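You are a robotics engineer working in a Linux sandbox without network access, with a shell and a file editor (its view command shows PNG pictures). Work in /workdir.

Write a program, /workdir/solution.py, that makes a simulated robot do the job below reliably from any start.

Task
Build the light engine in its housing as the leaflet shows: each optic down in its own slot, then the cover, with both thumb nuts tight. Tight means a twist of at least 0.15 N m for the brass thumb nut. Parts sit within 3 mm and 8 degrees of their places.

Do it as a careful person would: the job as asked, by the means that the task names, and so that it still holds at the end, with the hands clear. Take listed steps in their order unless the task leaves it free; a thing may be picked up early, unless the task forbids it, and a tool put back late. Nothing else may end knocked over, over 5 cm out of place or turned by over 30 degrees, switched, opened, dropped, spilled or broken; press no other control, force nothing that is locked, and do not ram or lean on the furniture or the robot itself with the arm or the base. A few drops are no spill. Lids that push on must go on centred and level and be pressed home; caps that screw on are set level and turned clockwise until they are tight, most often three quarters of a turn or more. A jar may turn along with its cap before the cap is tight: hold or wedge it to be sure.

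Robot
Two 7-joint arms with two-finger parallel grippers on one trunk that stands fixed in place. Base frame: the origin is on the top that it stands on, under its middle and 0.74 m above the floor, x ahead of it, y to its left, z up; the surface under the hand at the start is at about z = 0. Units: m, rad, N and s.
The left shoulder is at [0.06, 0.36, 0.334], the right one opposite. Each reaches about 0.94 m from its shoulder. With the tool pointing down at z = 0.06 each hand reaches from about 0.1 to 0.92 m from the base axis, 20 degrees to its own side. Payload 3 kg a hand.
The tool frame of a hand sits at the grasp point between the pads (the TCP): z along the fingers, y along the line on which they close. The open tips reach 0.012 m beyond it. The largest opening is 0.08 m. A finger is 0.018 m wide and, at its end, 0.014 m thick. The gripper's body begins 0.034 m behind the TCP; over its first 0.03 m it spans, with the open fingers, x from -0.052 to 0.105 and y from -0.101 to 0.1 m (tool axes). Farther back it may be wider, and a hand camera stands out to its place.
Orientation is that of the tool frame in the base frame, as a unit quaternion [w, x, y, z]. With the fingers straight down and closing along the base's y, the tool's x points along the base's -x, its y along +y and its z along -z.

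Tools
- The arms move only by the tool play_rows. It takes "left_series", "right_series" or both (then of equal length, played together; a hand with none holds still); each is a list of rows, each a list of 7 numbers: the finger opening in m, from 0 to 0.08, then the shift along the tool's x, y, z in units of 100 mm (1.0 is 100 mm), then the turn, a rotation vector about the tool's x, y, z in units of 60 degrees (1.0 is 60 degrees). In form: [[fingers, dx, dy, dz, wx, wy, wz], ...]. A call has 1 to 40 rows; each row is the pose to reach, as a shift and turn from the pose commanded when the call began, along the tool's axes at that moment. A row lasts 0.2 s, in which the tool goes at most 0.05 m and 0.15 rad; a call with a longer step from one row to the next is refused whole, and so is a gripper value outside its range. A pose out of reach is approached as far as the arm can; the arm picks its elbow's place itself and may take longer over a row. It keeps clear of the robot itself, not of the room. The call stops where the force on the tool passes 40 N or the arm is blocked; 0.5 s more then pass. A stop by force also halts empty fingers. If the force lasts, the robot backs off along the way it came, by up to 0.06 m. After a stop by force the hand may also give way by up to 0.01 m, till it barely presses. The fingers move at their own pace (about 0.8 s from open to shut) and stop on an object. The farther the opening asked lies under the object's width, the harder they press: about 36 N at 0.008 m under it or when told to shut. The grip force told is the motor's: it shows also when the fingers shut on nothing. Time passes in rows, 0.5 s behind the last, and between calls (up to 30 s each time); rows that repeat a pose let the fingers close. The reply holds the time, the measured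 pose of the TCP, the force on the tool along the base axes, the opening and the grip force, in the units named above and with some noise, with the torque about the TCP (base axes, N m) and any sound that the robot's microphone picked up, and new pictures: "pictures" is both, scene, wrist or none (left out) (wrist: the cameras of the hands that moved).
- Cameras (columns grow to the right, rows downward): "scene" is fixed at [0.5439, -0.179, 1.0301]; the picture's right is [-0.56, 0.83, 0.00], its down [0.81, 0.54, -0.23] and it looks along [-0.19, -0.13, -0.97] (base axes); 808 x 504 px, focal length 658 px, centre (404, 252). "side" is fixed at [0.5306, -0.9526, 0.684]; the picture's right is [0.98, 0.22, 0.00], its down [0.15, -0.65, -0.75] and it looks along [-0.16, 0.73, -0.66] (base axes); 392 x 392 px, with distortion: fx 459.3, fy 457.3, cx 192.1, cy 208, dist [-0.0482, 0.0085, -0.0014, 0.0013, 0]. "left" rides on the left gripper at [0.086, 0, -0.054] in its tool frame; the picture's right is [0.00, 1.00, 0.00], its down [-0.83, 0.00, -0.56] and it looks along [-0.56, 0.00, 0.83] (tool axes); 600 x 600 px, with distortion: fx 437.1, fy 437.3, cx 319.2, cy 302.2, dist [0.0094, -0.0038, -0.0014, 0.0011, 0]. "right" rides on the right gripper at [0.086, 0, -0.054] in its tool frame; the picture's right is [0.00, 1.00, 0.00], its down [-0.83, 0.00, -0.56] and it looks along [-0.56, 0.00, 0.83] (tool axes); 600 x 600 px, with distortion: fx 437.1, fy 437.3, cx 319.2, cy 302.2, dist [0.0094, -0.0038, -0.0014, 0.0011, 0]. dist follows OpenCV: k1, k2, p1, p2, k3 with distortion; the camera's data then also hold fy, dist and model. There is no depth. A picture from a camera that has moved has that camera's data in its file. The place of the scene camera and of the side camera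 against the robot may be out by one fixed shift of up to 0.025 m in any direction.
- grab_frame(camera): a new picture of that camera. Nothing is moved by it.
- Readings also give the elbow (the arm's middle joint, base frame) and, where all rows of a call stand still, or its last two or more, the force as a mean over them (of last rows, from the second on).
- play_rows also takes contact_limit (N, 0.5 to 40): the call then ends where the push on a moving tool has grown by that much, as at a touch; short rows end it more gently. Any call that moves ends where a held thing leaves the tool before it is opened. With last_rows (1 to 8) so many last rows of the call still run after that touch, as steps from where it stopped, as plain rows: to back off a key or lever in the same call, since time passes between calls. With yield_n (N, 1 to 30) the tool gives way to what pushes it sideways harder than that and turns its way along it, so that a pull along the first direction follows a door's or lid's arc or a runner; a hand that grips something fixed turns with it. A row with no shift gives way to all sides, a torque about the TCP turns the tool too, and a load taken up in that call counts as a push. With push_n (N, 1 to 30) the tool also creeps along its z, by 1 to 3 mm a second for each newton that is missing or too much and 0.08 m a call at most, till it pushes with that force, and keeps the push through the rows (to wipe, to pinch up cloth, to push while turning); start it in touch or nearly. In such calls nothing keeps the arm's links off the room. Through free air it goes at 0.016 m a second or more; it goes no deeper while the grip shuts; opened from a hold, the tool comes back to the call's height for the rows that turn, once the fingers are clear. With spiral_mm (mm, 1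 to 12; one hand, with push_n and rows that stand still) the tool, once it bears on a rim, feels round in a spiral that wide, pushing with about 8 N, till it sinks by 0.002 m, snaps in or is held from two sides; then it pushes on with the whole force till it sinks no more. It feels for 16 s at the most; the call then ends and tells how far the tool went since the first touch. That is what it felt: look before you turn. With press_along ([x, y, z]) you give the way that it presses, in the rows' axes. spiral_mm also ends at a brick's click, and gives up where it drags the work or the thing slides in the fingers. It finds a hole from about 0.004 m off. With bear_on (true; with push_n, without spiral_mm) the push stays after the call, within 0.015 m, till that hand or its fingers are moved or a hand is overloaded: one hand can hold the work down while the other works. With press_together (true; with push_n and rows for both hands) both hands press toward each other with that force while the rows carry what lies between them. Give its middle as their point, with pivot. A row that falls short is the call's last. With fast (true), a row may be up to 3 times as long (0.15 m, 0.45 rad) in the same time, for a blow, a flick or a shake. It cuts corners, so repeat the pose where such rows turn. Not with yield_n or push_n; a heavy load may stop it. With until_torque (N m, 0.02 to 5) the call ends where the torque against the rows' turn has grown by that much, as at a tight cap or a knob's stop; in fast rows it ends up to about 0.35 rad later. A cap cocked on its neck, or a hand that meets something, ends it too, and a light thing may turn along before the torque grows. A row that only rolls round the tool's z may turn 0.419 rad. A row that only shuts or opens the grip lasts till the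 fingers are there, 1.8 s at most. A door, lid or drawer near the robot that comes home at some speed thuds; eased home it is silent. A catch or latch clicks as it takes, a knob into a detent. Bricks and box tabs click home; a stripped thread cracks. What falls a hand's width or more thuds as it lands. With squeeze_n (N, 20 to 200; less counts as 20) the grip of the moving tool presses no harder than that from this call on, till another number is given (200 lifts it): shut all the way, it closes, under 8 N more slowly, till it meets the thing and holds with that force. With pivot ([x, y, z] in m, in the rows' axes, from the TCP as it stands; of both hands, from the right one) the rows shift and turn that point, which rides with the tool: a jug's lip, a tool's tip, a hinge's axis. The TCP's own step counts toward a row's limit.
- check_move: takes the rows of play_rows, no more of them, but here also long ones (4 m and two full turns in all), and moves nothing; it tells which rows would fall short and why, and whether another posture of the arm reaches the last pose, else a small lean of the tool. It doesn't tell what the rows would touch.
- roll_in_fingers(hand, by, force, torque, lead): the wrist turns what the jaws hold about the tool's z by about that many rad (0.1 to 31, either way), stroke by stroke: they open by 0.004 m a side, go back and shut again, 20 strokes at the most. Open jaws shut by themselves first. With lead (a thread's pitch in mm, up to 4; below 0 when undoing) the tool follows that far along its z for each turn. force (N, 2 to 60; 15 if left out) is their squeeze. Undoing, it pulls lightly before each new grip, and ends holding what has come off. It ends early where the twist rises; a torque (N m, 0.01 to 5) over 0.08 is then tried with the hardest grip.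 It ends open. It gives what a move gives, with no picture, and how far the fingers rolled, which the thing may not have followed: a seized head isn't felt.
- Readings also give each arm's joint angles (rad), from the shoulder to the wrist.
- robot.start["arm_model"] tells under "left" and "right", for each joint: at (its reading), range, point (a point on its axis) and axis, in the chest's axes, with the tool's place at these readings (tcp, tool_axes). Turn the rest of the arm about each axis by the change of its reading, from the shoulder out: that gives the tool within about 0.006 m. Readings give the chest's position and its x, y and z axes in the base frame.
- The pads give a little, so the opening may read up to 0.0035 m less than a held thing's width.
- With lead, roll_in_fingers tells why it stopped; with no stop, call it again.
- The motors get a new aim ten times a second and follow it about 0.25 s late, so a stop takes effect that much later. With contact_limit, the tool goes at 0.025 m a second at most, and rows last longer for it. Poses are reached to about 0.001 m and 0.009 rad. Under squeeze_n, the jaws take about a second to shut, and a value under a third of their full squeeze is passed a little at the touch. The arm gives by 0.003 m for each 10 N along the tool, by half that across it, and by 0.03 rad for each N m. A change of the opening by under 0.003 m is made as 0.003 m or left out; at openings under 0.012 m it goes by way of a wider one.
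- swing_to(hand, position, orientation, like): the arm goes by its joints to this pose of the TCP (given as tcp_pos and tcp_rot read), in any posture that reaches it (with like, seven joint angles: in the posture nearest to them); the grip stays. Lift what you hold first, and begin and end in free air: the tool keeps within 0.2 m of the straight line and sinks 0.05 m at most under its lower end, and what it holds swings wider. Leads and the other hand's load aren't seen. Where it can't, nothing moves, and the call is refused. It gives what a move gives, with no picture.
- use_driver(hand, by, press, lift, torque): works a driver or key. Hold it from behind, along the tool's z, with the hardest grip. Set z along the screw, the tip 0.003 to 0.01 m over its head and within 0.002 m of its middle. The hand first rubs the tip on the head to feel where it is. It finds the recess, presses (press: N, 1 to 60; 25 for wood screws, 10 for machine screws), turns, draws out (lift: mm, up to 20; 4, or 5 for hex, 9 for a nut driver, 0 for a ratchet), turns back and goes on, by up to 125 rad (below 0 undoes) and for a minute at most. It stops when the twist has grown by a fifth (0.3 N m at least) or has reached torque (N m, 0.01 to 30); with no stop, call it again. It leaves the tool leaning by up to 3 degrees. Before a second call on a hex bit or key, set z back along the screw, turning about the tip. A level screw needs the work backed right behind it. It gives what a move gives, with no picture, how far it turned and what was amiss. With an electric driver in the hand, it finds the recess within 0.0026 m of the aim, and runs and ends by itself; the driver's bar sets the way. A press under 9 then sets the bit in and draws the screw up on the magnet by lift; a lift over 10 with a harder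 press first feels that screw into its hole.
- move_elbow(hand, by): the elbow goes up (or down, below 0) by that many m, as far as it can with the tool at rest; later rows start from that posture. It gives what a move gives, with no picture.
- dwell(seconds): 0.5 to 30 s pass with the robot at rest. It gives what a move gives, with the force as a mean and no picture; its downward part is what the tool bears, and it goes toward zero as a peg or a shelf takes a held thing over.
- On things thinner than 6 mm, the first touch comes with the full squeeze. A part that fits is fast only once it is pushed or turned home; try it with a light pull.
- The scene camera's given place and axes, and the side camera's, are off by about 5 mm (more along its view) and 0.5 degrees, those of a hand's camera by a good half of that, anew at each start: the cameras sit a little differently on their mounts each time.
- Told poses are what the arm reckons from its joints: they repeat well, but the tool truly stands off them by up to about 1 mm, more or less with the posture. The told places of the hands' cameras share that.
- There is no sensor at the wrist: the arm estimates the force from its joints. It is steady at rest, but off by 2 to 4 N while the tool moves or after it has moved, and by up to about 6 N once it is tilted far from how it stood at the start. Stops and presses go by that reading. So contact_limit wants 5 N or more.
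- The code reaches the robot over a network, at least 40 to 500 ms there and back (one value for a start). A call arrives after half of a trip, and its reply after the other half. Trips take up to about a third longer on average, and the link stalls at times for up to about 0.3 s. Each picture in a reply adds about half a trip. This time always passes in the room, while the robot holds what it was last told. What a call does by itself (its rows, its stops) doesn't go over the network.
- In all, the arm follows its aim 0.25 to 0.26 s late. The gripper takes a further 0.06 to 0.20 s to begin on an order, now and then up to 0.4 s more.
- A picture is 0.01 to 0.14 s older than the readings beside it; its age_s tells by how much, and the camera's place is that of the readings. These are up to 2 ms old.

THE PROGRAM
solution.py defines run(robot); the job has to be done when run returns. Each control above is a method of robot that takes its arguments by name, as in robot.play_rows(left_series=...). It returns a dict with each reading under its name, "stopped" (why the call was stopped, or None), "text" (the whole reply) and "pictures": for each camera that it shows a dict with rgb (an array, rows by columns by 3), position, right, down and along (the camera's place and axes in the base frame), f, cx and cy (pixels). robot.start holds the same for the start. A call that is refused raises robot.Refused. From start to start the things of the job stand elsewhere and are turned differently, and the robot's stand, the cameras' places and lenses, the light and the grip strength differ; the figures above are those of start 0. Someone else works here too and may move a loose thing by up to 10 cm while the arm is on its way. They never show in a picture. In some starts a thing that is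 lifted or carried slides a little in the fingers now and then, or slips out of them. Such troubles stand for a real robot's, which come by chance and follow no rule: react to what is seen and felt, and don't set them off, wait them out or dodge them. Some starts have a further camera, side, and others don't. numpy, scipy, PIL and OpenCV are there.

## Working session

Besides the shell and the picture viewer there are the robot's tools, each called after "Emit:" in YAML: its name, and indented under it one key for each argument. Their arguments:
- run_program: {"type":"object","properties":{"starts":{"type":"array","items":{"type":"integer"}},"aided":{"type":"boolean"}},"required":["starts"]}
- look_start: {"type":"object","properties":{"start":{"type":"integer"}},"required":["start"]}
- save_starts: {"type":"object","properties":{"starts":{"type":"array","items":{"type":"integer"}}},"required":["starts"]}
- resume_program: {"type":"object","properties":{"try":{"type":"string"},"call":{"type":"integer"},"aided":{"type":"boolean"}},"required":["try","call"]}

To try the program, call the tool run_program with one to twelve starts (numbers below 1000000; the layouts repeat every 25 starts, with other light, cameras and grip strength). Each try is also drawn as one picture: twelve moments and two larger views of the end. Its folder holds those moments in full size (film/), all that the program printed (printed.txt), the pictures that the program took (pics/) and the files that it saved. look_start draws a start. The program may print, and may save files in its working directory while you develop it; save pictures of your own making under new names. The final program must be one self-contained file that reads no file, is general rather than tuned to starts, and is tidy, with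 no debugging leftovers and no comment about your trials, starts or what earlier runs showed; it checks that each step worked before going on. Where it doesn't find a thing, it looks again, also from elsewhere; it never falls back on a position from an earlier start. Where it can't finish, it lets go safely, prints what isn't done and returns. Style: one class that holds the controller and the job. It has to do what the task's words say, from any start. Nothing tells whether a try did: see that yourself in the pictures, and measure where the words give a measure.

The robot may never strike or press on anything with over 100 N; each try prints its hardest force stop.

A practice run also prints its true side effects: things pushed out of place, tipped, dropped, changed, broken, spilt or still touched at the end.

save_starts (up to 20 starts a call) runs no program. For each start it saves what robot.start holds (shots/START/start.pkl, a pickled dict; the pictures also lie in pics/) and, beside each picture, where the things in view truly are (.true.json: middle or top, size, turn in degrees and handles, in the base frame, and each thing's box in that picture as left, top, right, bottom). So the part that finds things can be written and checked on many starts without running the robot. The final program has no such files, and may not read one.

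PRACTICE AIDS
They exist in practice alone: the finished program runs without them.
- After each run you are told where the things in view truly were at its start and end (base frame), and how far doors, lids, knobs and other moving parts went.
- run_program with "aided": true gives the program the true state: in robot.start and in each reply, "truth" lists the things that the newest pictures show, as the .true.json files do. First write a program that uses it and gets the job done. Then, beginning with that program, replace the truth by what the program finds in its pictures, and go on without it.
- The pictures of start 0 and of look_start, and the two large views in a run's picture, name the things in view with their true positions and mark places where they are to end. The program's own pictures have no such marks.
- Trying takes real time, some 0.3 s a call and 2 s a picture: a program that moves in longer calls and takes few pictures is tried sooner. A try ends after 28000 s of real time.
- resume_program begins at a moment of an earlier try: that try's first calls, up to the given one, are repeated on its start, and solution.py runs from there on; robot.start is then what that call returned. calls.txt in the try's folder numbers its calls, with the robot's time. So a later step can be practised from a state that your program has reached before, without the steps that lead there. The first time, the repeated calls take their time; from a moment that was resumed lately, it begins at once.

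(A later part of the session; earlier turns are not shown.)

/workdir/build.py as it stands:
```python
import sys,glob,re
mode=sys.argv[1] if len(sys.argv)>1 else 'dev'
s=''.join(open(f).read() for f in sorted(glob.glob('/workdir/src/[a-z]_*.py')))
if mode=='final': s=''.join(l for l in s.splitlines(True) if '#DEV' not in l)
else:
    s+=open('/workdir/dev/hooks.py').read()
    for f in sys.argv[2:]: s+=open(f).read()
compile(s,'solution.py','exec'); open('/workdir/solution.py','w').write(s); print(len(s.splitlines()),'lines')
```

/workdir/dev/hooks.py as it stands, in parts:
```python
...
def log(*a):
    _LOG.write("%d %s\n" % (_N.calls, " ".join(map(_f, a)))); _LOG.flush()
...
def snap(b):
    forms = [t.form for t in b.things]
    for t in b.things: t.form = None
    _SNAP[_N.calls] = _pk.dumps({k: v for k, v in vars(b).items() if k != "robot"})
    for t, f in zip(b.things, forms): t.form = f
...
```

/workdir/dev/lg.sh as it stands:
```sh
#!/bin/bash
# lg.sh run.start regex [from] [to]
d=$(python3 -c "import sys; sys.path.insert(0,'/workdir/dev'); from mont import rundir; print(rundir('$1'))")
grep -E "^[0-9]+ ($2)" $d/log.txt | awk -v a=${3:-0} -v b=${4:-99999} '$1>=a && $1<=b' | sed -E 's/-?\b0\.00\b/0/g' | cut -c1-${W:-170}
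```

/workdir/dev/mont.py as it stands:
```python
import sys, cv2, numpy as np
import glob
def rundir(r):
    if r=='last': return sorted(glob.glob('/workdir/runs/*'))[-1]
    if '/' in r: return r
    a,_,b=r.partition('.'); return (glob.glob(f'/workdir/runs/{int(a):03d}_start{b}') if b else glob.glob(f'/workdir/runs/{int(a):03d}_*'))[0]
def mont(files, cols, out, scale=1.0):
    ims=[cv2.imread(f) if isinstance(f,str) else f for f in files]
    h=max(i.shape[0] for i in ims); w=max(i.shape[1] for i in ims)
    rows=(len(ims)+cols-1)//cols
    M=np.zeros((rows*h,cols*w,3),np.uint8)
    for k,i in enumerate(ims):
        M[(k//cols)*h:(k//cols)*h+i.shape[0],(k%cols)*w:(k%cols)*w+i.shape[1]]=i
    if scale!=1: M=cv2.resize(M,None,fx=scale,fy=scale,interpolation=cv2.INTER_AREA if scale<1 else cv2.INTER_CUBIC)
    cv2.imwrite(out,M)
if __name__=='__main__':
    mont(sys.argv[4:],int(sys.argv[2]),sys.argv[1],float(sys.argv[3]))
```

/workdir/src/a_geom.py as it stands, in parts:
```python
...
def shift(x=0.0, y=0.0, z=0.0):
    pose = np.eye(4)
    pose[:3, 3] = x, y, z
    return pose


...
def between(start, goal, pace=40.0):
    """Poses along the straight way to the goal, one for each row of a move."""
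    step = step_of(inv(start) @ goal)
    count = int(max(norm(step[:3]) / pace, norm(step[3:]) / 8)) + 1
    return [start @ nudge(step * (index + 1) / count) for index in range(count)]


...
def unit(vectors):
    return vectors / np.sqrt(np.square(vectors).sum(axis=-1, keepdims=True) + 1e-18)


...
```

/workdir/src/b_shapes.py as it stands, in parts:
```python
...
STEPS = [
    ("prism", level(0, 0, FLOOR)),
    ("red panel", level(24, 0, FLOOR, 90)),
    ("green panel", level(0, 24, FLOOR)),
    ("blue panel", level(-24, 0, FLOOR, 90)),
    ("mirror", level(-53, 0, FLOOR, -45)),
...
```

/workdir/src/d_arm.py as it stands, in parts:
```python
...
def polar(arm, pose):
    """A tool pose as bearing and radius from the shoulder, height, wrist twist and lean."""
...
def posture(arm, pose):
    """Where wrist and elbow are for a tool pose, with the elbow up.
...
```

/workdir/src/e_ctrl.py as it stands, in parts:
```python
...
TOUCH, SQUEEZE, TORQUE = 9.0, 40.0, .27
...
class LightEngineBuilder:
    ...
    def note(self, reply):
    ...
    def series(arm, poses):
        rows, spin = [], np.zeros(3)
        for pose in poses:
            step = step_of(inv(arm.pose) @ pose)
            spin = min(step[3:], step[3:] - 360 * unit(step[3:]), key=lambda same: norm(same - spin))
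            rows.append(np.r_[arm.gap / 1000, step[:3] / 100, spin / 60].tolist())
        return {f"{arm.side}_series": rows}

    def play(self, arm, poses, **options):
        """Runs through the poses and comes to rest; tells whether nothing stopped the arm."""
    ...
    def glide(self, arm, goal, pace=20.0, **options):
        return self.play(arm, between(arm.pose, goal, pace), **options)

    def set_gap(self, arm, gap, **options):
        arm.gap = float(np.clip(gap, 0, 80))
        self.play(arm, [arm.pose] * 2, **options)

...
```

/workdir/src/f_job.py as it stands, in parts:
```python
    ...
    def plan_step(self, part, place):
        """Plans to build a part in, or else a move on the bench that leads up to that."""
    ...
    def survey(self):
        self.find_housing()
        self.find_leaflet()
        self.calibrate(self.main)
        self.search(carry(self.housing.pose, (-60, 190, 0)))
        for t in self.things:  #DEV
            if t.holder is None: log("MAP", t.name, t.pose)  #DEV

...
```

Emit:
resume_program:
  try: "020_start5"
  call: 67

```text
start 5: the program ran to its end; ended at 102 s after 2 calls; force stops 0; side effects: none; picture: runs/021_start5/film.png
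truly, at the start (base frame, m): ultraviolet filter middle [0.408, -0.374, 0.027], turned -27.0 degrees; lens array middle [0.364, -0.459, 0.027], turned -27.0 degrees; lens array middle [0.438, -0.461, 0.027], turned -27.0 degrees; polarising converter middle [0.481, -0.375, 0.027], turned -27.0 degrees; condenser middle [0.394, -0.546, 0.027], turned -27.0 degrees; yellow colour splitter middle [0.423, -0.489, 0.027], turned -27.0 degrees; pink colour splitter middle [0.379, -0.43, 0.027], turned -27.0 degrees; fold mirror middle [0.335, -0.516, 0.027], turned -27.0 degrees; fold mirror middle [0.467, -0.404, 0.027], turned -27.0 degrees; fold mirror middle [0.423, -0.345, 0.027], turned -27.0 degrees; relay lens middle [0.393, -0.402, 0.027], turned -27.0 degrees; blue picture panel middle [0.452, -0.432, 0.034], turned -27.0 degrees; green picture panel middle [0.35, -0.487, 0.034], turned -27.0 degrees; red picture panel middle [0.408, -0.518, 0.034], turned -27.0 degrees; cross prism middle [0.17, -0.277, 0.017], turned -159.0 degrees; flanged objective middle [0.266, -0.366, 0.02], turned -5.0 degrees
truly, at the end (base frame, m): ultraviolet filter middle [0.408, -0.374, 0.027], turned -27.0 degrees; lens array middle [0.364, -0.459, 0.027], turned -27.0 degrees; lens array middle [0.438, -0.461, 0.027], turned -27.0 degrees; polarising converter middle [0.481, -0.375, 0.027], turned -27.0 degrees; condenser middle [0.394, -0.546, 0.027], turned -27.0 degrees; yellow colour splitter middle [0.423, -0.489, 0.027], turned -27.0 degrees; pink colour splitter middle [0.379, -0.43, 0.027], turned -27.0 degrees; fold mirror middle [0.335, -0.516, 0.027], turned -27.0 degrees; fold mirror middle [0.467, -0.404, 0.027], turned -27.0 degrees; fold mirror middle [0.423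, -0.345, 0.027], turned -27.0 degrees; relay lens middle [0.393, -0.402, 0.027], turned -27.0 degrees; blue picture panel middle [0.452, -0.432, 0.034], turned -27.0 degrees; green picture panel middle [0.35, -0.487, 0.034], turned -27.0 degrees; red picture panel middle [0.408, -0.518, 0.034], turned -27.0 degrees; cross prism middle [0.17, -0.277, 0.017], turned -159.0 degrees; flanged objective middle [0.266, -0.366, 0.02], turned -5.0 degrees
```

```bash
cd /workdir && cat runs/021_start5/log.txt; ls runs/021_start5/pics; python3 dev/mont.py view/m1.png 2 1 $(ls runs/021_start5/pics/*scene.png | tail -1) $(ls runs/021_start5/pics/*side.png 2>/dev/null| tail -1)  $(ls runs/021_start5/film/* | tail -1)
```

```text
0 ARM left [187.30 -269.30 46.70 | -179.72 -44.51 -159.07] [358.90 227.90 327.10] [164.90 100.81 503.45] [267.67 -153.46 221.96] [0.18, 1.494, 1.182, 1.78, -0.747, 0.775, 1.82] [0.20 2.00 1.50]
0 ARM right [290.70 -758.20 559.80 | 179.96 -0.16 120.10] [55.10 -356.80 661.10] [57.29 -355.05 660.95] [246.78 -682.60 767.04] [-1.014, -0.271, -0.026, 1.778, -0.007, 1.637, 0.005] [-0.30 -0.10 0.30]
2 END sim 0.00 cpu 0.06
085_scene.json
085_scene.png
086_side.json
086_side.png
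```

View /workdir/view/m1.png

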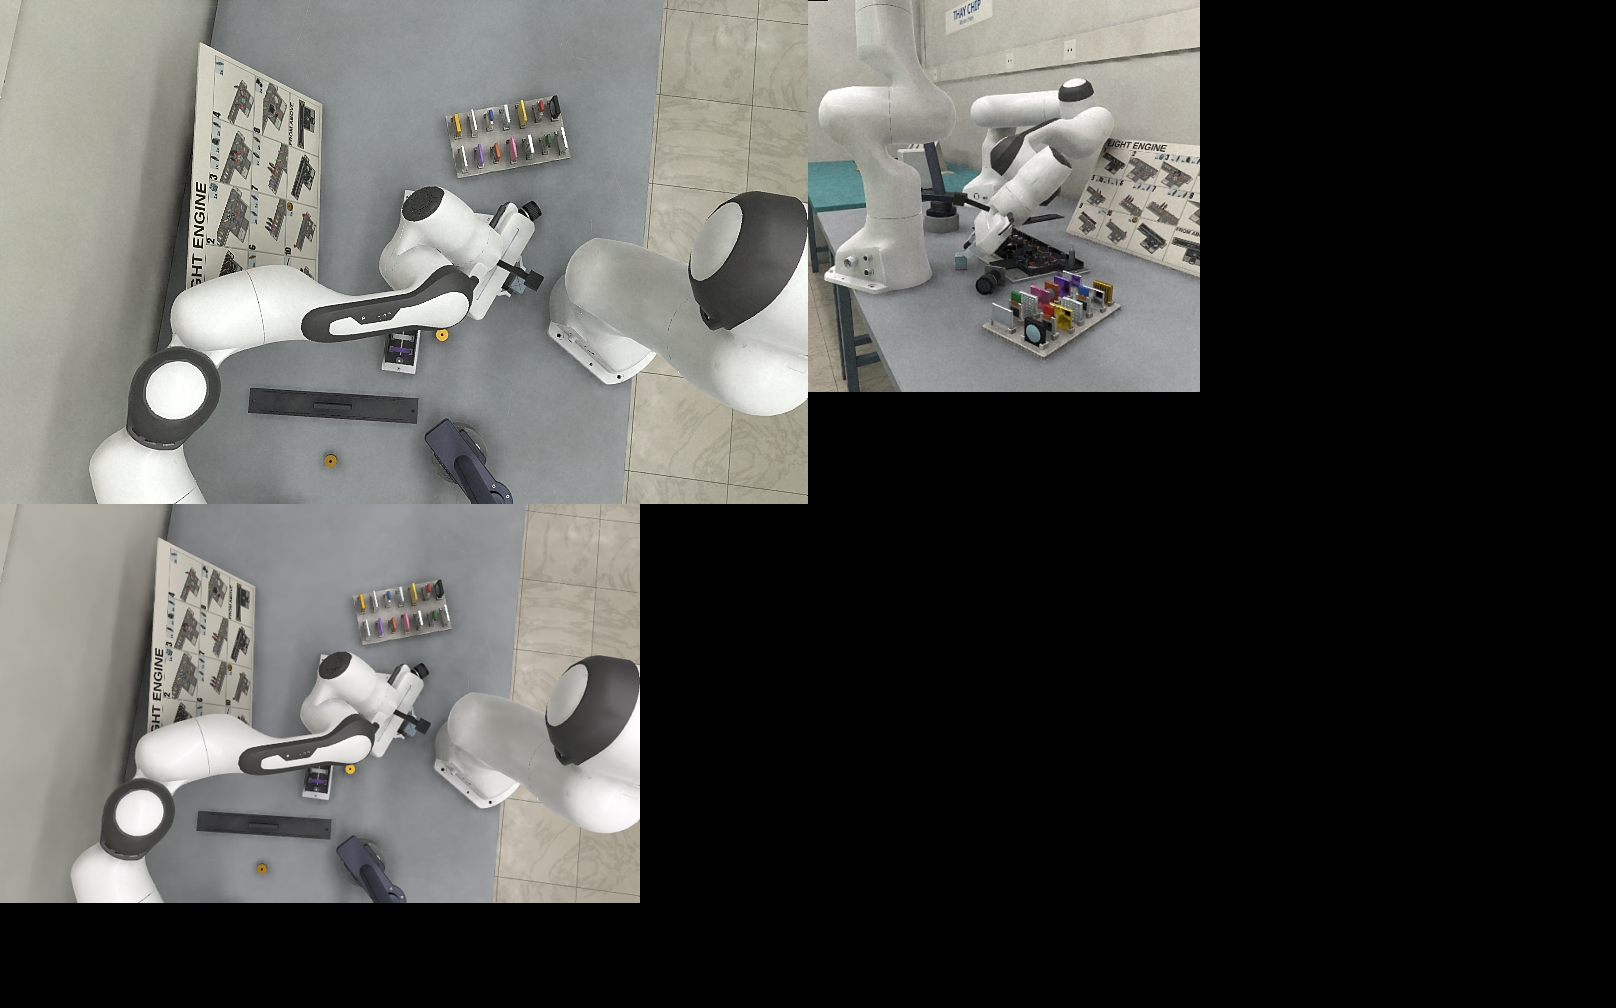

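```bash
cd /workdir && cat > dev/x6.py <<'E'
def swing(a):
    j=posture(a,a.pose); al=unit(j.wrist-a.shoulder); u=unit((0,0,1)-al[2]*al); d=a.elbow-a.shoulder
    return np.degrees(np.arctan2(d@np.cross(al,u),d@u))
def DEV_MAIN(b):
    b.survey(); snap(b); name,place=STEPS[0]; part=next(p for p in b.parts if p.name==name)
    def st(a): log("ARM",polar(a,a.pose).round().astype(int).tolist(),"sw %.0f"%swing(a),a.joints)
    st(b.arms[0]); log("PLAIN",b.arms[0].plain,b.robot.start["arm_model"]["left"]["range"])
    plan=b.plan_step(part,place); a=plan.arm; st(a); snap(b)
    for k in range(0,len(plan.way),3):
        b.play(a,plan.way[k:k+3]); st(a)
    for _ in range(3):
        r=b.note(b.robot.move_elbow(hand=a.side,by=.15)); st(a)
E
python3 build.py dev dev/x6.py
```

```text
1558 lines
```

Emit:
run_program:
  starts: [5]

```text
start 5: the program ran to its end; ended at 105 s after 72 calls; force stops 0; side effects: none; picture: runs/022_start5/film.png
truly, at the start (base frame, m): ultraviolet filter middle [0.408, -0.374, 0.027], turned -27.0 degrees; lens array middle [0.364, -0.459, 0.027], turned -27.0 degrees; lens array middle [0.438, -0.461, 0.027], turned -27.0 degrees; polarising converter middle [0.481, -0.375, 0.027], turned -27.0 degrees; condenser middle [0.394, -0.546, 0.027], turned -27.0 degrees; yellow colour splitter middle [0.423, -0.489, 0.027], turned -27.0 degrees; pink colour splitter middle [0.379, -0.43, 0.027], turned -27.0 degrees; fold mirror middle [0.335, -0.516, 0.027], turned -27.0 degrees; fold mirror middle [0.467, -0.404, 0.027], turned -27.0 degrees; fold mirror middle [0.423, -0.345, 0.027], turned -27.0 degrees; relay lens middle [0.393, -0.402, 0.027], turned -27.0 degrees; blue picture panel middle [0.452,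 -0.432, 0.034], turned -27.0 degrees; green picture panel middle [0.35, -0.487, 0.034], turned -27.0 degrees; red picture panel middle [0.408, -0.518, 0.034], turned -27.0 degrees; cross prism middle [0.17, -0.277, 0.017], turned -159.0 degrees; flanged objective middle [0.266, -0.366, 0.02], turned -5.0 degrees
truly, at the end (base frame, m): ultraviolet filter middle [0.408, -0.374, 0.027], turned -27.0 degrees; lens array middle [0.364, -0.459, 0.027], turned -27.0 degrees; lens array middle [0.438, -0.461, 0.027], turned -27.0 degrees; polarising converter middle [0.481, -0.375, 0.027], turned -27.0 degrees; condenser middle [0.394, -0.546, 0.027], turned -27.0 degrees; yellow colour splitter middle [0.423, -0.489, 0.027], turned -27.0 degrees; pink colour splitter middle [0.379, -0.43, 0.027], turned -27.0 degrees; fold mirror middle [0.335, -0.516, 0.027], turned -27.0 degrees; fold mirror middle [0.467, -0.404, 0.027], turned -27.0 degrees; fold mirror middle [0.423, -0.345, 0.027], turned -27.0 degrees; relay lens middle [0.393, -0.402, 0.027], turned -27.0 degrees; blue picture panel middle [0.452, -0.432, 0.034], turned -27.0 degrees; green picture panel middle [0.35, -0.487, 0.034], turned -27.0 degrees; red picture panel middle [0.408, -0.518, 0.034], turned -27.0 degrees; cross prism middle [0.17, -0.277, 0.017], turned -159.0 degrees; flanged objective middle [0.266, -0.366, 0.02], turned -5.0 degrees
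```

```bash
cd /workdir && W=260 bash dev/lg.sh 022.5 "ARM|PLAIN|STOP|REF|short|CRASH"
```

```text
38 short (row 7: the arm would meet the other arm; short by 0.041 m and 0.017 rad; no clear posture reaches the last pose from he
50 ARM [-30, 330, 560, 45, 0, 0] sw -5 [0.651, -0.661, -0.079, 2.098, -0.049, 1.703, 0.056]
50 PLAIN [0.64612, 0.13247, 0.02304, 1.8675, -0.00401, 1.14145, 0.66986] [[-2.86234, 2.86234], [-1.72788, 1.72788], [-2.86234, 2.86234], [0.10472, 3.03687], [-2.86234, 2.86234], [-0.57596, 3.12414], [-3.64774, 2.07694]]
54 short (row 9: the arm would meet the other arm; short by 0.03 m and 0.087 rad; another posture of the arm reaches the last pos
55 short (row 9: the arm would meet the other arm; short by 0.03 m and 0.087 rad; another posture of the arm reaches the last pos
56 short (row 12: the arm would meet the robot's body; short by 0.03 m and 0.0 rad; another posture of the arm reaches the last p
57 short (row 12: the arm would meet the robot's body; short by 0.03 m and 0.0 rad; another posture of the arm reaches the last p
58 short (row 12: the arm would meet the robot's body; short by 0.03 m and 0.0 rad; another posture of the arm reaches the last p
59 short (row 12: the arm would meet the robot's body; short by 0.03 m and 0.0 rad; another posture of the arm reaches the last p
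60 short (row 11: the arm would meet the robot's body; short by 0.032 m and 0.0 rad; another posture of the arm reaches the last 
61 short (row 11: the arm would meet the robot's body; short by 0.032 m and 0.0 rad; another posture of the arm reaches the last 
62 ARM [-30, 330, 560, 45, 0, 0] sw -5 [0.651, -0.661, -0.079, 2.098, -0.049, 1.703, 0.056]
63 ARM [-37, 379, 481, 60, -7, 0] sw -2 [0.649, -0.569, -0.044, 2.244, 0.098, 1.463, 0.211]
64 ARM [-45, 428, 401, 75, -14, -2] sw 0 [0.677, -0.415, 0.007, 2.334, 0.269, 1.23, 0.337]
65 ARM [-53, 478, 322, 90, -21, -2] sw 1 [0.728, -0.187, 0.066, 2.325, 0.447, 1.059, 0.435]
66 ARM [-60, 526, 243, 105, -28, -3] sw -0 [0.784, 0.075, 0.136, 2.243, 0.611, 0.935, 0.522]
67 ARM [-67, 577, 164, 121, -36, -4] sw -2 [0.881, 0.368, 0.162, 2.075, 0.759, 0.89, 0.639]
68 ARM [-75, 625, 84, 136, -43, -4] sw -6 [0.948, 0.674, 0.223, 1.843, 0.822, 0.892, 0.792]
69 ARM [-77, 642, 58, 141, -45, -5] sw -8 [0.983, 0.78, 0.236, 1.744, 0.826, 0.902, 0.864]
70 ARM [-77, 642, 58, 141, -45, -5] sw -8 [0.983, 0.78, 0.236, 1.744, 0.826, 0.902, 0.862]
71 ARM [-77, 642, 58, 141, -45, -5] sw -8 [0.983, 0.78, 0.236, 1.744, 0.826, 0.902, 0.862]
72 ARM [-77, 642, 58, 141, -45, -5] sw -8 [0.983, 0.78, 0.236, 1.744, 0.826, 0.902, 0.862]
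```

```bash
cd /workdir && cat > dev/x6.py <<'E'
def swing(a):
    j=posture(a,a.pose); al=unit(j.wrist-a.shoulder); u=unit((0,0,1)-al[2]*al); d=a.elbow-a.shoulder
    return np.degrees(np.arctan2(d@np.cross(al,u),d@u))
def DEV_MAIN(b):
    a=b.arms[0]
    def st(a): log("ARM",polar(a,a.pose).round().astype(int).tolist(),"sw %.0f"%swing(a),a.joints,a.elbow,posture(a,a.pose).wrist,_N.t)
    T=a.pose; b.set_gap(a,50)
    for d in (10,25,45):
        r=b.robot.check_move(**b.series(a,between(a.pose,T@shift(z=d),10))); log("CHK",d,r["text"],list(r))
    for d in range(9,46,9):
        b.glide(a,T@shift(z=d)); st(a)
        if abs(swing(a))>30: break
E
python3 build.py dev dev/x6.py
```

```text
1558 lines
```

Emit:
resume_program:
  try: "022_start5"
  call: 69

```text
start 5: the program ran to its end; ended at 109 s after 9 calls; force stops 0; side effects: none; picture: runs/023_start5/film.png
truly, at the start (base frame, m): ultraviolet filter middle [0.408, -0.374, 0.027], turned -27.0 degrees; lens array middle [0.364, -0.459, 0.027], turned -27.0 degrees; lens array middle [0.438, -0.461, 0.027], turned -27.0 degrees; polarising converter middle [0.481, -0.375, 0.027], turned -27.0 degrees; condenser middle [0.394, -0.546, 0.027], turned -27.0 degrees; yellow colour splitter middle [0.423, -0.489, 0.027], turned -27.0 degrees; pink colour splitter middle [0.379, -0.43, 0.027], turned -27.0 degrees; fold mirror middle [0.335, -0.516, 0.027], turned -27.0 degrees; fold mirror middle [0.467, -0.404, 0.027], turned -27.0 degrees; fold mirror middle [0.423, -0.345, 0.027], turned -27.0 degrees; relay lens middle [0.393, -0.402, 0.027], turned -27.0 degrees; blue picture panel middle [0.452, -0.432, 0.034], turned -27.0 degrees; green picture panel middle [0.35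, -0.487, 0.034], turned -27.0 degrees; red picture panel middle [0.408, -0.518, 0.034], turned -27.0 degrees; cross prism middle [0.17, -0.277, 0.017], turned -159.0 degrees; flanged objective middle [0.266, -0.366, 0.02], turned -5.0 degrees
truly, at the end (base frame, m): ultraviolet filter middle [0.408, -0.374, 0.027], turned -27.0 degrees; lens array middle [0.364, -0.459, 0.027], turned -27.0 degrees; lens array middle [0.438, -0.461, 0.027], turned -27.0 degrees; polarising converter middle [0.481, -0.375, 0.027], turned -27.0 degrees; condenser middle [0.394, -0.546, 0.027], turned -27.0 degrees; yellow colour splitter middle [0.423, -0.489, 0.027], turned -27.0 degrees; pink colour splitter middle [0.379, -0.43, 0.027], turned -27.0 degrees; fold mirror middle [0.335, -0.516, 0.027], turned -27.0 degrees; fold mirror middle [0.467, -0.404, 0.027], turned -27.0 degrees; fold mirror middle [0.423, -0.345, 0.027], turned -27.0 degrees; relay lens middle [0.393, -0.402, 0.027], turned -27.0 degrees; blue picture panel middle [0.452, -0.432, 0.034], turned -27.0 degrees; green picture panel middle [0.35, -0.487, 0.034], turned -27.0 degrees; red picture panel middle [0.408, -0.518, 0.034], turned -27.0 degrees; cross prism middle [0.17, -0.277, 0.017], turned -159.0 degrees; flanged objective middle [0.266, -0.366, 0.02], turned -5.0 degrees
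```

```bash
cd /workdir && cut -c1-400 runs/023_start5/log.txt
```

```text
2 CHK 10 every row is in reach ['stopped', 'text', 'every row is in reach', 'pictures']
3 CHK 25 every row is in reach ['stopped', 'text', 'every row is in reach', 'pictures']
4 CHK 45 every row is in reach ['stopped', 'text', 'every row is in reach', 'pictures']
5 ARM [-78, 643, 52, 141, -45, -5] sw -8 [0.99, 0.794, 0.241, 1.738, 0.829, 0.888, 0.862] [197.80 114.00 497.90] [280.59 -157.42 227.42] 104.90
6 ARM [-78, 643, 45, 142, -44, -6] sw -8 [0.997, 0.808, 0.246, 1.737, 0.834, 0.873, 0.859] [197.00 110.90 495.10] [274.59 -158.86 220.85] 106.00
7 ARM [-79, 644, 39, 143, -45, -6] sw -9 [1.004, 0.824, 0.25, 1.726, 0.838, 0.867, 0.862] [196.90 107.80 490.30] [269.34 -161.31 214.33] 107.10
8 ARM [-80, 646, 33, 143, -44, -7] sw -9 [1.011, 0.834, 0.255, 1.726, 0.843, 0.845, 0.855] [195.00 105.10 486.90] [263.13 -163.05 208.65] 108.20
9 ARM [-80, 646, 27, 144, -44, -7] sw -9 [1.018, 0.848, 0.26, 1.723, 0.848, 0.831, 0.853] [193.90 101.90 483.10] [256.53 -163.86 202.03] 109.30
9 END sim 109.30 cpu 0.04
```

```bash
cd /workdir && sed -i 's/    T=a.pose; b.set_gap(a,50)/    st(a); T=a.pose; b.set_gap(a,50); st(a); b.glide(a,T@shift(z=19)); st(a); b.glide(a,T@shift(z=45),3,contact_limit=TOUCH); st(a); return/' dev/x6.py && python3 build.py dev dev/x6.py; bash dev/lg.sh 020.5 "" 62 68 | cut -c1-200
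```

```text
1558 lines
64 locate prism 0.97 80 [169.88 -274.90 0 | 0 0 20.96] [-0.15 1.75 0 | 0 0 -0.81]
67 STOP stopped in row 1 (left hand): the arm was blocked (forearm on something outside); the commanded pose is now the measured one
67 extra {'the left forearm leant on something, up to 55 N': ''}
67 gripped 31.90 [0.20 2.00 1.50] [1.83 -1.16 -27.44 | 0.25 -0.49 0.03]
```

Emit:
resume_program:
  try: "020_start5"
  call: 63

```text
start 5: the program ran to its end; ended at 101 s after 3 calls; force stops 0; side effects: none; picture: runs/024_start5/film.png
truly, at the start (base frame, m): ultraviolet filter middle [0.408, -0.374, 0.027], turned -27.0 degrees; lens array middle [0.364, -0.459, 0.027], turned -27.0 degrees; lens array middle [0.438, -0.461, 0.027], turned -27.0 degrees; polarising converter middle [0.481, -0.375, 0.027], turned -27.0 degrees; condenser middle [0.394, -0.546, 0.027], turned -27.0 degrees; yellow colour splitter middle [0.423, -0.489, 0.027], turned -27.0 degrees; pink colour splitter middle [0.379, -0.43, 0.027], turned -27.0 degrees; fold mirror middle [0.335, -0.516, 0.027], turned -27.0 degrees; fold mirror middle [0.467, -0.404, 0.027], turned -27.0 degrees; fold mirror middle [0.423, -0.345, 0.027], turned -27.0 degrees; relay lens middle [0.393, -0.402, 0.027], turned -27.0 degrees; blue picture panel middle [0.452, -0.432, 0.034], turned -27.0 degrees; green picture panel middle [0.35, -0.487, 0.034], turned -27.0 degrees; red picture panel middle [0.408, -0.518, 0.034], turned -27.0 degrees; cross prism middle [0.17, -0.277, 0.017], turned -159.0 degrees; flanged objective middle [0.266, -0.366, 0.02], turned -5.0 degrees
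truly, at the end (base frame, m): ultraviolet filter middle [0.408, -0.374, 0.027], turned -27.0 degrees; lens array middle [0.364, -0.459, 0.027], turned -27.0 degrees; lens array middle [0.438, -0.461, 0.027], turned -27.0 degrees; polarising converter middle [0.481, -0.375, 0.027], turned -27.0 degrees; condenser middle [0.394, -0.546, 0.027], turned -27.0 degrees; yellow colour splitter middle [0.423, -0.489, 0.027], turned -27.0 degrees; pink colour splitter middle [0.379, -0.43, 0.027], turned -27.0 degrees; fold mirror middle [0.335, -0.516, 0.027], turned -27.0 degrees; fold mirror middle [0.467, -0.404, 0.027], turned -27.0 degrees; fold mirror middle [0.423, -0.345, 0.027], turned -27.0 degrees; relay lens middle [0.393, -0.402, 0.027], turned -27.0 degrees; blue picture panel middle [0.452, -0.432, 0.034], turned -27.0 degrees; green picture panel middle [0.35, -0.487, 0.034], turned -27.0 degrees; red picture panel middle [0.408, -0.518, 0.034], turned -27.0 degrees; cross prism middle [0.17, -0.277, 0.017], turned -159.0 degrees; flanged objective middle [0.266, -0.366, 0.02], turned -5.0 degrees
```

```bash
cd /workdir && cut -c1-400 runs/024_start5/log.txt
```

```text
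0 ARM [-77, 640, 58, 144, -44, -7] sw -7 [0.983, 0.764, 0.237, 1.775, 0.869, 0.864, 0.876] [196.90 119.00 506.90] [282.07 -147.95 232.51] 0.00
1 ARM [-77, 640, 58, 144, -44, -7] sw -7 [0.983, 0.764, 0.237, 1.775, 0.869, 0.864, 0.874] [196.90 119.00 506.90] [282.07 -147.95 232.51] 96.60
2 ARM [-78, 643, 44, 145, -44, -8] sw -8 [0.998, 0.796, 0.248, 1.765, 0.88, 0.834, 0.871] [195.90 111.90 498.10] [269.22 -153.12 218.99] 97.70
3 ARM [-80, 646, 26, 147, -44, -9] sw -9 [1.018, 0.841, 0.262, 1.744, 0.892, 0.796, 0.866] [193.10 103.10 484.90] [253.83 -158.85 200.32] 100.50
3 END sim 100.50 cpu 0.04
```

```bash
cd /workdir && python3 - <<'E'
s=open('dev/x6.py').read()
s=s[:s.index('    st(a); T=')]+'''    st(a); T=a.pose
    def chk(n,poses): r=b.robot.check_move(**b.series(a,poses)); log("CHK",n,r["text"])
    chk("same",between(T,T@shift(z=26),3))
    for dx in (-20,-40,-60,-80,-100): chk(dx,between(T,shift(dx,60,0)@T,30))
    b.glide(a,T@shift(z=26),3,contact_limit=TOUCH); st(a)
'''
open('dev/x6.py','w').write(s)
E
python3 build.py dev dev/x6.py
```

```text
1557 lines
```

Emit:
resume_program:
  try: "020_start5"
  call: 66

```text
start 5: the program ran to its end; ended at 102 s after 7 calls; force stops 0; side effects: none; picture: runs/025_start5/film.png
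truly, at the start (base frame, m): ultraviolet filter middle [0.408, -0.374, 0.027], turned -27.0 degrees; lens array middle [0.364, -0.459, 0.027], turned -27.0 degrees; lens array middle [0.438, -0.461, 0.027], turned -27.0 degrees; polarising converter middle [0.481, -0.375, 0.027], turned -27.0 degrees; condenser middle [0.394, -0.546, 0.027], turned -27.0 degrees; yellow colour splitter middle [0.423, -0.489, 0.027], turned -27.0 degrees; pink colour splitter middle [0.379, -0.43, 0.027], turned -27.0 degrees; fold mirror middle [0.335, -0.516, 0.027], turned -27.0 degrees; fold mirror middle [0.467, -0.404, 0.027], turned -27.0 degrees; fold mirror middle [0.423, -0.345, 0.027], turned -27.0 degrees; relay lens middle [0.393, -0.402, 0.027], turned -27.0 degrees; blue picture panel middle [0.452, -0.432, 0.034], turned -27.0 degrees; green picture panel middle [0.35, -0.487, 0.034], turned -27.0 degrees; red picture panel middle [0.408, -0.518, 0.034], turned -27.0 degrees; cross prism middle [0.17, -0.277, 0.017], turned -159.0 degrees; flanged objective middle [0.266, -0.366, 0.02], turned -5.0 degrees
truly, at the end (base frame, m): ultraviolet filter middle [0.408, -0.374, 0.027], turned -27.0 degrees; lens array middle [0.364, -0.459, 0.027], turned -27.0 degrees; lens array middle [0.438, -0.461, 0.027], turned -27.0 degrees; polarising converter middle [0.481, -0.375, 0.027], turned -27.0 degrees; condenser middle [0.394, -0.546, 0.027], turned -27.0 degrees; yellow colour splitter middle [0.423, -0.489, 0.027], turned -27.0 degrees; pink colour splitter middle [0.379, -0.43, 0.027], turned -27.0 degrees; fold mirror middle [0.335, -0.516, 0.027], turned -27.0 degrees; fold mirror middle [0.467, -0.404, 0.027], turned -27.0 degrees; fold mirror middle [0.423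, -0.345, 0.027], turned -27.0 degrees; relay lens middle [0.393, -0.402, 0.027], turned -27.0 degrees; blue picture panel middle [0.452, -0.432, 0.034], turned -27.0 degrees; green picture panel middle [0.35, -0.487, 0.034], turned -27.0 degrees; red picture panel middle [0.408, -0.518, 0.034], turned -27.0 degrees; cross prism middle [0.17, -0.277, 0.017], turned -159.0 degrees; flanged objective middle [0.266, -0.366, 0.02], turned -5.0 degrees
```

```bash
cd /workdir && cut -c1-400 runs/025_start5/log.txt
```

```text
0 ARM [-79, 641, 44, 145, -44, -8] sw -9 [0.997, 0.794, 0.251, 1.766, 0.876, 0.841, 0.86] [195.90 112.90 498.10] [268.40 -152.55 218.99] 0.00
1 CHK same every row is in reach
2 CHK -20 every row is in reach
3 CHK -40 every row is in reach
4 CHK -60 every row is in reach
5 CHK -80 every row is in reach
6 short (row 4: the arm would meet the robot's body; short by 0.01 m and 0.0 rad; no clear posture reaches the last pose from he
6 CHK -100 left hand would fall short: row 4 (row 4: the arm would meet the robot's body; short by 0.01 m and 0.0 rad; no clear posture reaches the last pose from here; it does with the tool turned by [-0.175, -0.07, 0.192] rad about the base axes)
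7 ARM [-80, 645, 28, 146, -44, -9] sw -9 [1.016, 0.836, 0.264, 1.747, 0.887, 0.805, 0.855] [193.80 104.00 487.00] [253.18 -158.79 201.74] 102.30
7 END sim 102.30 cpu 0.02
```

```bash
cd /workdir && grep -h -B4 -A3 "blocked" runs/019_start0/log.txt | cut -c1-220; grep -l "leant" runs/*/log.txt; grep -h "leant\|extra" runs/019*/log.txt | cut -d' ' -f2- | sed -E 's/[0-9.]+/N/g' | sort | uniq -c | sort -rn | cut -c1-200 | head -20; grep -h "STOP" runs/019*/log.txt runs/020*/log.txt| cut -d' ' -f2- | sed -E 's/[0-9.]+/N/g' | sort | uniq -c | sort -rn | cut -c1-200
```

```text
133 rack 0.95 576 [559.42 -429.97 -0.12 | 0.00 0.00 -54.91]
133 locate mirror 0.90 114 [462.12 -458.32 7.88 | 0.00 0.00 -54.86] [0.27 0.09 0.00 | 0.00 0.00 0.04]
137 gripped 5.00 [0.50 0.00 2.60] [0.25 -0.27 0.15 | -0.13 0.21 0.01]
141 housing 0.98 429 [-0.41 -0.10 0.20 | 0.00 -0.00 -0.03]
142 STOP stopped in row 4 (right hand): the arm was blocked (arm near the robot's body); the commanded pose is now the measured one
142 lowered 31.09 [7.99 -0.26 -30.05 | -0.02 -0.23 -0.01] [0.40 -0.20 1.20]
144 STOP touch
144 lowered 12.99 [3.05 -0.55 -12.64 | 0.01 -0.31 0.32] [-2.80 -2.80 14.30]
runs/020_start5/log.txt
      9 extra {'right hand out of reach, approached as far as the arm can': 'row N'}
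     52 STOP touch
      9 STOP the twist at the wrist rose to the torque asked for
      3 STOP stopped in row N (right hand): the held thing left the tool; the commanded pose is now the measured one
      1 STOP stopped in row N (right hand): the force on the tool passed its limit at N N (the readings are from after the stop); the commanded pose is now the measured one
      1 STOP stopped in row N (right hand): the arm was blocked (arm near the robot's body); the commanded pose is now the measured one
      1 STOP stopped in row N (left hand): the arm was blocked (forearm on something outside); the commanded pose is now the measured one
```

```bash
cd /workdir && for f in runs/019*/log.txt runs/020*/log.txt; do awk -v f=$f '/ option /{o=$0} /out of reach|blocked|passed its limit/{n=split(o,a,"] "); print substr(f,6,12), $1, substr($0,length($1)+2,60), "|", substr(o,1,34), a[n-1], a[n]}' $f; done | cut -c1-220; bash dev/lg.sh 019.0 "option|short|unw" 120 135
```

```text
019_start0/l 142 STOP stopped in row 4 (right hand): the arm was blocked (arm | 130 option right mirror 32.56 [-0. 111111 [-14, 415, 38, 94, -10, -11 [22, 294, 42, 23, -14, 6]
019_start0/l 165 extra {'right hand out of reach, approached as far as the ar | 147 option right mirror 23.57 [0.0 111111 [1, 557, 37, -11, 0, 0 [6, 348, 41, 39, 0, 0]
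019_start0/l 244 extra {'right hand out of reach, approached as far as the ar | 228 option right lens array 21.10  111111 [-8, 459, 38, -92, 0, 0 [46, 339, 42, -46, 0, 0]
019_start11/ 64 extra {'right hand out of reach, approached as far as the ar | 47 option right prism 32.39 [0.00  111111 [-3, 288, 26, -52, 2, 15 [31, 278, 38, -32, -4, 15]
019_start11/ 109 STOP stopped in row 22 (right hand): the force on the tool p | 97 option right blue panel 50.33 [ 111111 [0, 504, 58, -93, 11, 10 [36, 274, 61, -36, -2, 15]
019_start11/ 144 extra {'right hand out of reach, approached as far as the ar | 128 option right mirror 35.16 [0.0 111111 [10, 516, 39, 76, 13, 8 [21, 295, 42, 114, 5, 14]
019_start11/ 208 extra {'right hand out of reach, approached as far as the ar | 192 option right yellow splitter 2 111111 [-5, 458, 37, 2, 0, 0 [43, 339, 41, -88, 0, 0]
019_start11/ 363 extra {'right hand out of reach, approached as far as the ar | 346 option right cover 18.45 [0.00 111111 [73, 515, 20, -69, 0, 0 [44, 339, 70, 45, 0, 0]
019_start13/ 108 extra {'right hand out of reach, approached as far as the ar | 92 option right green panel 20.78  111111 [-5, 397, 37, -9, 0, 0 [24, 320, 41, -24, 0, 0]
019_start13/ 221 extra {'right hand out of reach, approached as far as the ar | 203 option right yellow splitter 2 111111 [-9, 460, 37, -5, 0, 0 [35, 346, 41, -80, 0, 0]
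019_start18/ 163 extra {'right hand out of reach, approached as far as the ar | 145 option right mirror 21.30 [0.0 111111 [-7, 534, 37, 38, 0, 0 [12, 404, 41, 123, 0, 0]
020_start2/l 81 extra {'right hand out of reach, approached as far as the ar |   
020_start2/l 136 extra {'right hand out of reach, approached as far as the ar | 111 option right green panel 16.01 111111 [-18, 340, 37, -6, 0, 0 [16, 338, 41, -16, 0, 0]
020_start2/l 217 extra {'right hand out of reach, approached as far as the ar | 201 option right relay lens 16.75  111111 [-9, 419, 37, -14, 0, 0 [9, 375, 41, -9, 0, 0]
020_start2/l 260 extra {'right hand out of reach, approached as far as the ar | 244 option right yellow splitter 2 111111 [-22, 408, 37, -1, 0, 0 [27, 357, 41, -72, 0, 0]
020_start2/l 303 extra {'right hand out of reach, approached as far as the ar | 287 option right lens array 18.09  111111 [-19, 432, 37, -4, 0, 0 [42, 339, 41, 48, 0, 0]
020_start2/l 346 extra {'right hand out of reach, approached as far as the ar | 330 option right condenser 21.33 [ 111111 [-29, 365, 37, 6, 0, 0 [33, 346, 41, 57, 0, 0]
020_start2/l 423 extra {'right hand out of reach, approached as far as the ar | 398 option right cover 25.61 [26.0 111111 [64, 411, 20, 103, 0, 0 [24, 362, 70, 66, 0, 0]
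020_start3/l 183 extra {'right hand out of reach, approached as far as the ar | 158 option right mirror 20.12 [0.0 111111 [5, 501, 37, 0, 0, 0 [6, 348, 41, 38, 0, 0]
020_start3/l 266 extra {'right hand out of reach, approached as far as the ar | 241 option right yellow splitter 2 111111 [-12, 476, 37, 16, 0, 0 [27, 358, 41, -72, 0, 0]
020_start3/l 324 extra {'right hand out of reach, approached as far as the ar | 308 option right ultraviolet filte 111111 [2, 479, 36, 2, 0, 0 [50, 342, 42, 40, 0, 0]
020_start3/l 367 extra {'right hand out of reach, approached as far as the ar | 351 option right converter 17.90 [ 111111 [0, 549, 37, 5, 0, 0 [38, 343, 41, 52, 0, 0]
020_start3/l 395 extra {'right hand out of reach, approached as far as the ar | 370 option right objective 37.42 [ 111111 [54, 188, 22, -46, 0, 30 [6, 262, 34, -6, -19, 23]
020_start3/l 424 extra {'right hand out of reach, approached as far as the ar | 399 option right cover 6.69 [0.00  111111 [70, 380, 20, -83, 0, 0 [28, 355, 70, -118, 0, 0]
020_start3/l 453 extra {'right hand out of reach, approached as far as the ar | 428 option right nut 4.83 [0.00 0. 111111 [48, 401, 16, -46, 0, 0 [53, 344, 72, -53, 0, 0]
020_start4/l 122 extra {'right hand out of reach, approached as far as the ar | 95 option right blue panel 28.09 [ 111111 [-9, 547, 57, -115, 14, 5 [17, 304, 61, -18, -7, 13]
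020_start4/l 159 extra {'right hand out of reach, approached as far as the ar | 143 option right mirror 24.45 [0.0 111111 [0, 588, 36, -33, 0, 0 [6, 346, 41, 39, 0, 0]
020_start4/l 189 extra {'right hand out of reach, approached as far as the ar | 162 option right mirror 19.88 [0.0 111111 [-7, 577, 36, -26, 0, 0 [12, 402, 41, -57, 0, 0]
020_start4/l 220 extra {'right hand out of reach, approached as far as the ar | 193 option right relay lens 16.42  111111 [-2, 528, 37, -32, 0, 0 [9, 374, 41, -10, 0, 0]
020_start4/l 283 extra {'right hand out of reach, approached as far as the ar | 267 option right lens array 19.31  111111 [-4, 466, 37, -30, 0, 0 [46, 339, 41, 44, 0, 0]
020_start4/l 313 extra {'right hand out of reach, approached as far as the ar | 286 option right lens array 18.00  111111 [-10, 517, 37, -24, 0, 0 [42, 339, 41, 48, 0, 0]
020_start4/l 333 extra {'right hand out of reach, approached as far as the ar | 317 option right ultraviolet filte 111111 [-1, 560, 37, -33, 0, 0 [50, 340, 41, 40, 0, 0]
020_start4/l 378 extra {'right hand out of reach, approached as far as the ar | 351 option right converter 18.83 [ 111111 [-7, 608, 37, -27, 0, 0 [38, 341, 41, 52, 0, 0]
020_start4/l 409 extra {'right hand out of reach, approached as far as the ar | 382 option right objective 49.04 [ 111111 [-14, 186, 22, -35, -5, 30 [6, 260, 34, -6, -19, 23]
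020_start4/l 440 extra {'right hand out of reach, approached as far as the ar | 413 option right cover 4.99 [-0.00 111111 [59, 416, 20, 32, 0, 0 [28, 354, 70, 62, 0, 0]
020_start5/l 67 STOP stopped in row 1 (left hand): the arm was blocked (fore | 61 option left prism 87.06 [-0.00  111111 [-80, 646, 26, 147, -44, -9 [-54, 793, 26, -111, 18, -41]
020_start5/l 132 extra {'right hand out of reach, approached as far as the ar | 114 option right blue panel 25.94  111111 [-10, 399, 57, -62, 4, 14 [36, 274, 61, -36, -2, 15]
020_start5/l 337 extra {'right hand out of reach, approached as far as the ar | 319 option right condenser 16.41 [ 111111 [-29, 382, 37, 47, 0, 0 [50, 340, 41, 40, 0, 0]
020_start5/l 375 extra {'left hand out of reach, approached as far as the arm | 345 option left objective 53.76 [- 111111 [-75, 769, 22, 25, -5, -14 [-73, 651, 34, -17, -13, -7]
130 option right mirror 32.56 [0 0 30.00 | 180.00 -15.00 0] 111111 [-14, 415, 38, 94, -10, -11] [22, 294, 42, 23, -14, 6]
```

```bash
cd /workdir && W=200 bash dev/lg.sh 019.0 "" 158 167; echo; W=200 bash dev/lg.sh 019.11 "" 95 114; echo;  W=200 bash dev/lg.sh 020.4 "" 180 190
```

```text
158 housing 1.00 258 [-0.07 0.07 -0.07 | 0 0 -0.11]
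159 STOP touch
159 lowered 12.83 [0.05 -0.34 -12.83 | -0.27 -0.18 -0.01] [0.90 0.50 0.10]
161 STOP touch
161 lowered 0.33 [-0.14 0.26 -0.33 | 0.14 0.23 -0.09] [-0.50 -1.20 1.00]
164 DONE mirror 0.96 103 [-0.01 -0.17 -0.04 | -0.04 0.10 0.12]
164 STEP mirror
164 unwind [-1.166, 0.094, 1.169, 2.871, -0.377, 0.246, -1.204] [2.78 -36.42 -1.69]
165 extra {'right hand out of reach, approached as far as the arm can': 'row 1'}

97 DONE green panel 0.87 104 [0.33 0.40 0.19 | 0.33 0 -0.11]
97 STEP blue panel
97 option right blue panel 50.33 [0 0 49.00 | -180.00 -15.00 -180.00] 111111 [0, 504, 58, -93, 11, 10] [36, 274, 61, -36, -2, 15]
100 rack 0.92 1139 [518.25 -356.89 0.20 | 0 0 -48.38]
100 locate blue panel 0.81 118 [563.90 -360.52 8.20 | 0 0 -49.26] [0.03 -0.27 0 | 0 0 -0.88]
104 gripped 4.20 [0 1.50 1.10] [-0.30 0.33 -0.90 | -0.13 0.11 -0.18]
108 housing 0.99 441 [0.10 -0.16 0.11 | 0 0 -0.01]
109 STOP stopped in row 22 (right hand): the force on the tool passed its limit at 40 N (the readings are from after the stop); the commanded pose is now the measured one
109 lowered -0.25 [-0.20 -0.15 0.21 | -0.06 -0.14 0.08] [-0.30 2.30 -1.80]
112 DONE blue panel 0.85 96 [-0.24 -0.25 0.13 | 0.41 0.22 -0.39]
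112 STEP mirror
112 option right mirror 40.81 [3.00 0 30.00 | 180.00 -15.00 180.00] 111111 [-6, 369, 38, -87, 10, 11] [43, 273, 42, 2, -11, 10]

188 DROP mirror 4
188 unwind [-0.04, -0.874, 0.457, 2.761, -0.131, 0.803, -2.208] [-48.42 120.57 -23.03]
189 extra {'right hand out of reach, approached as far as the arm can': 'row 1'}
```

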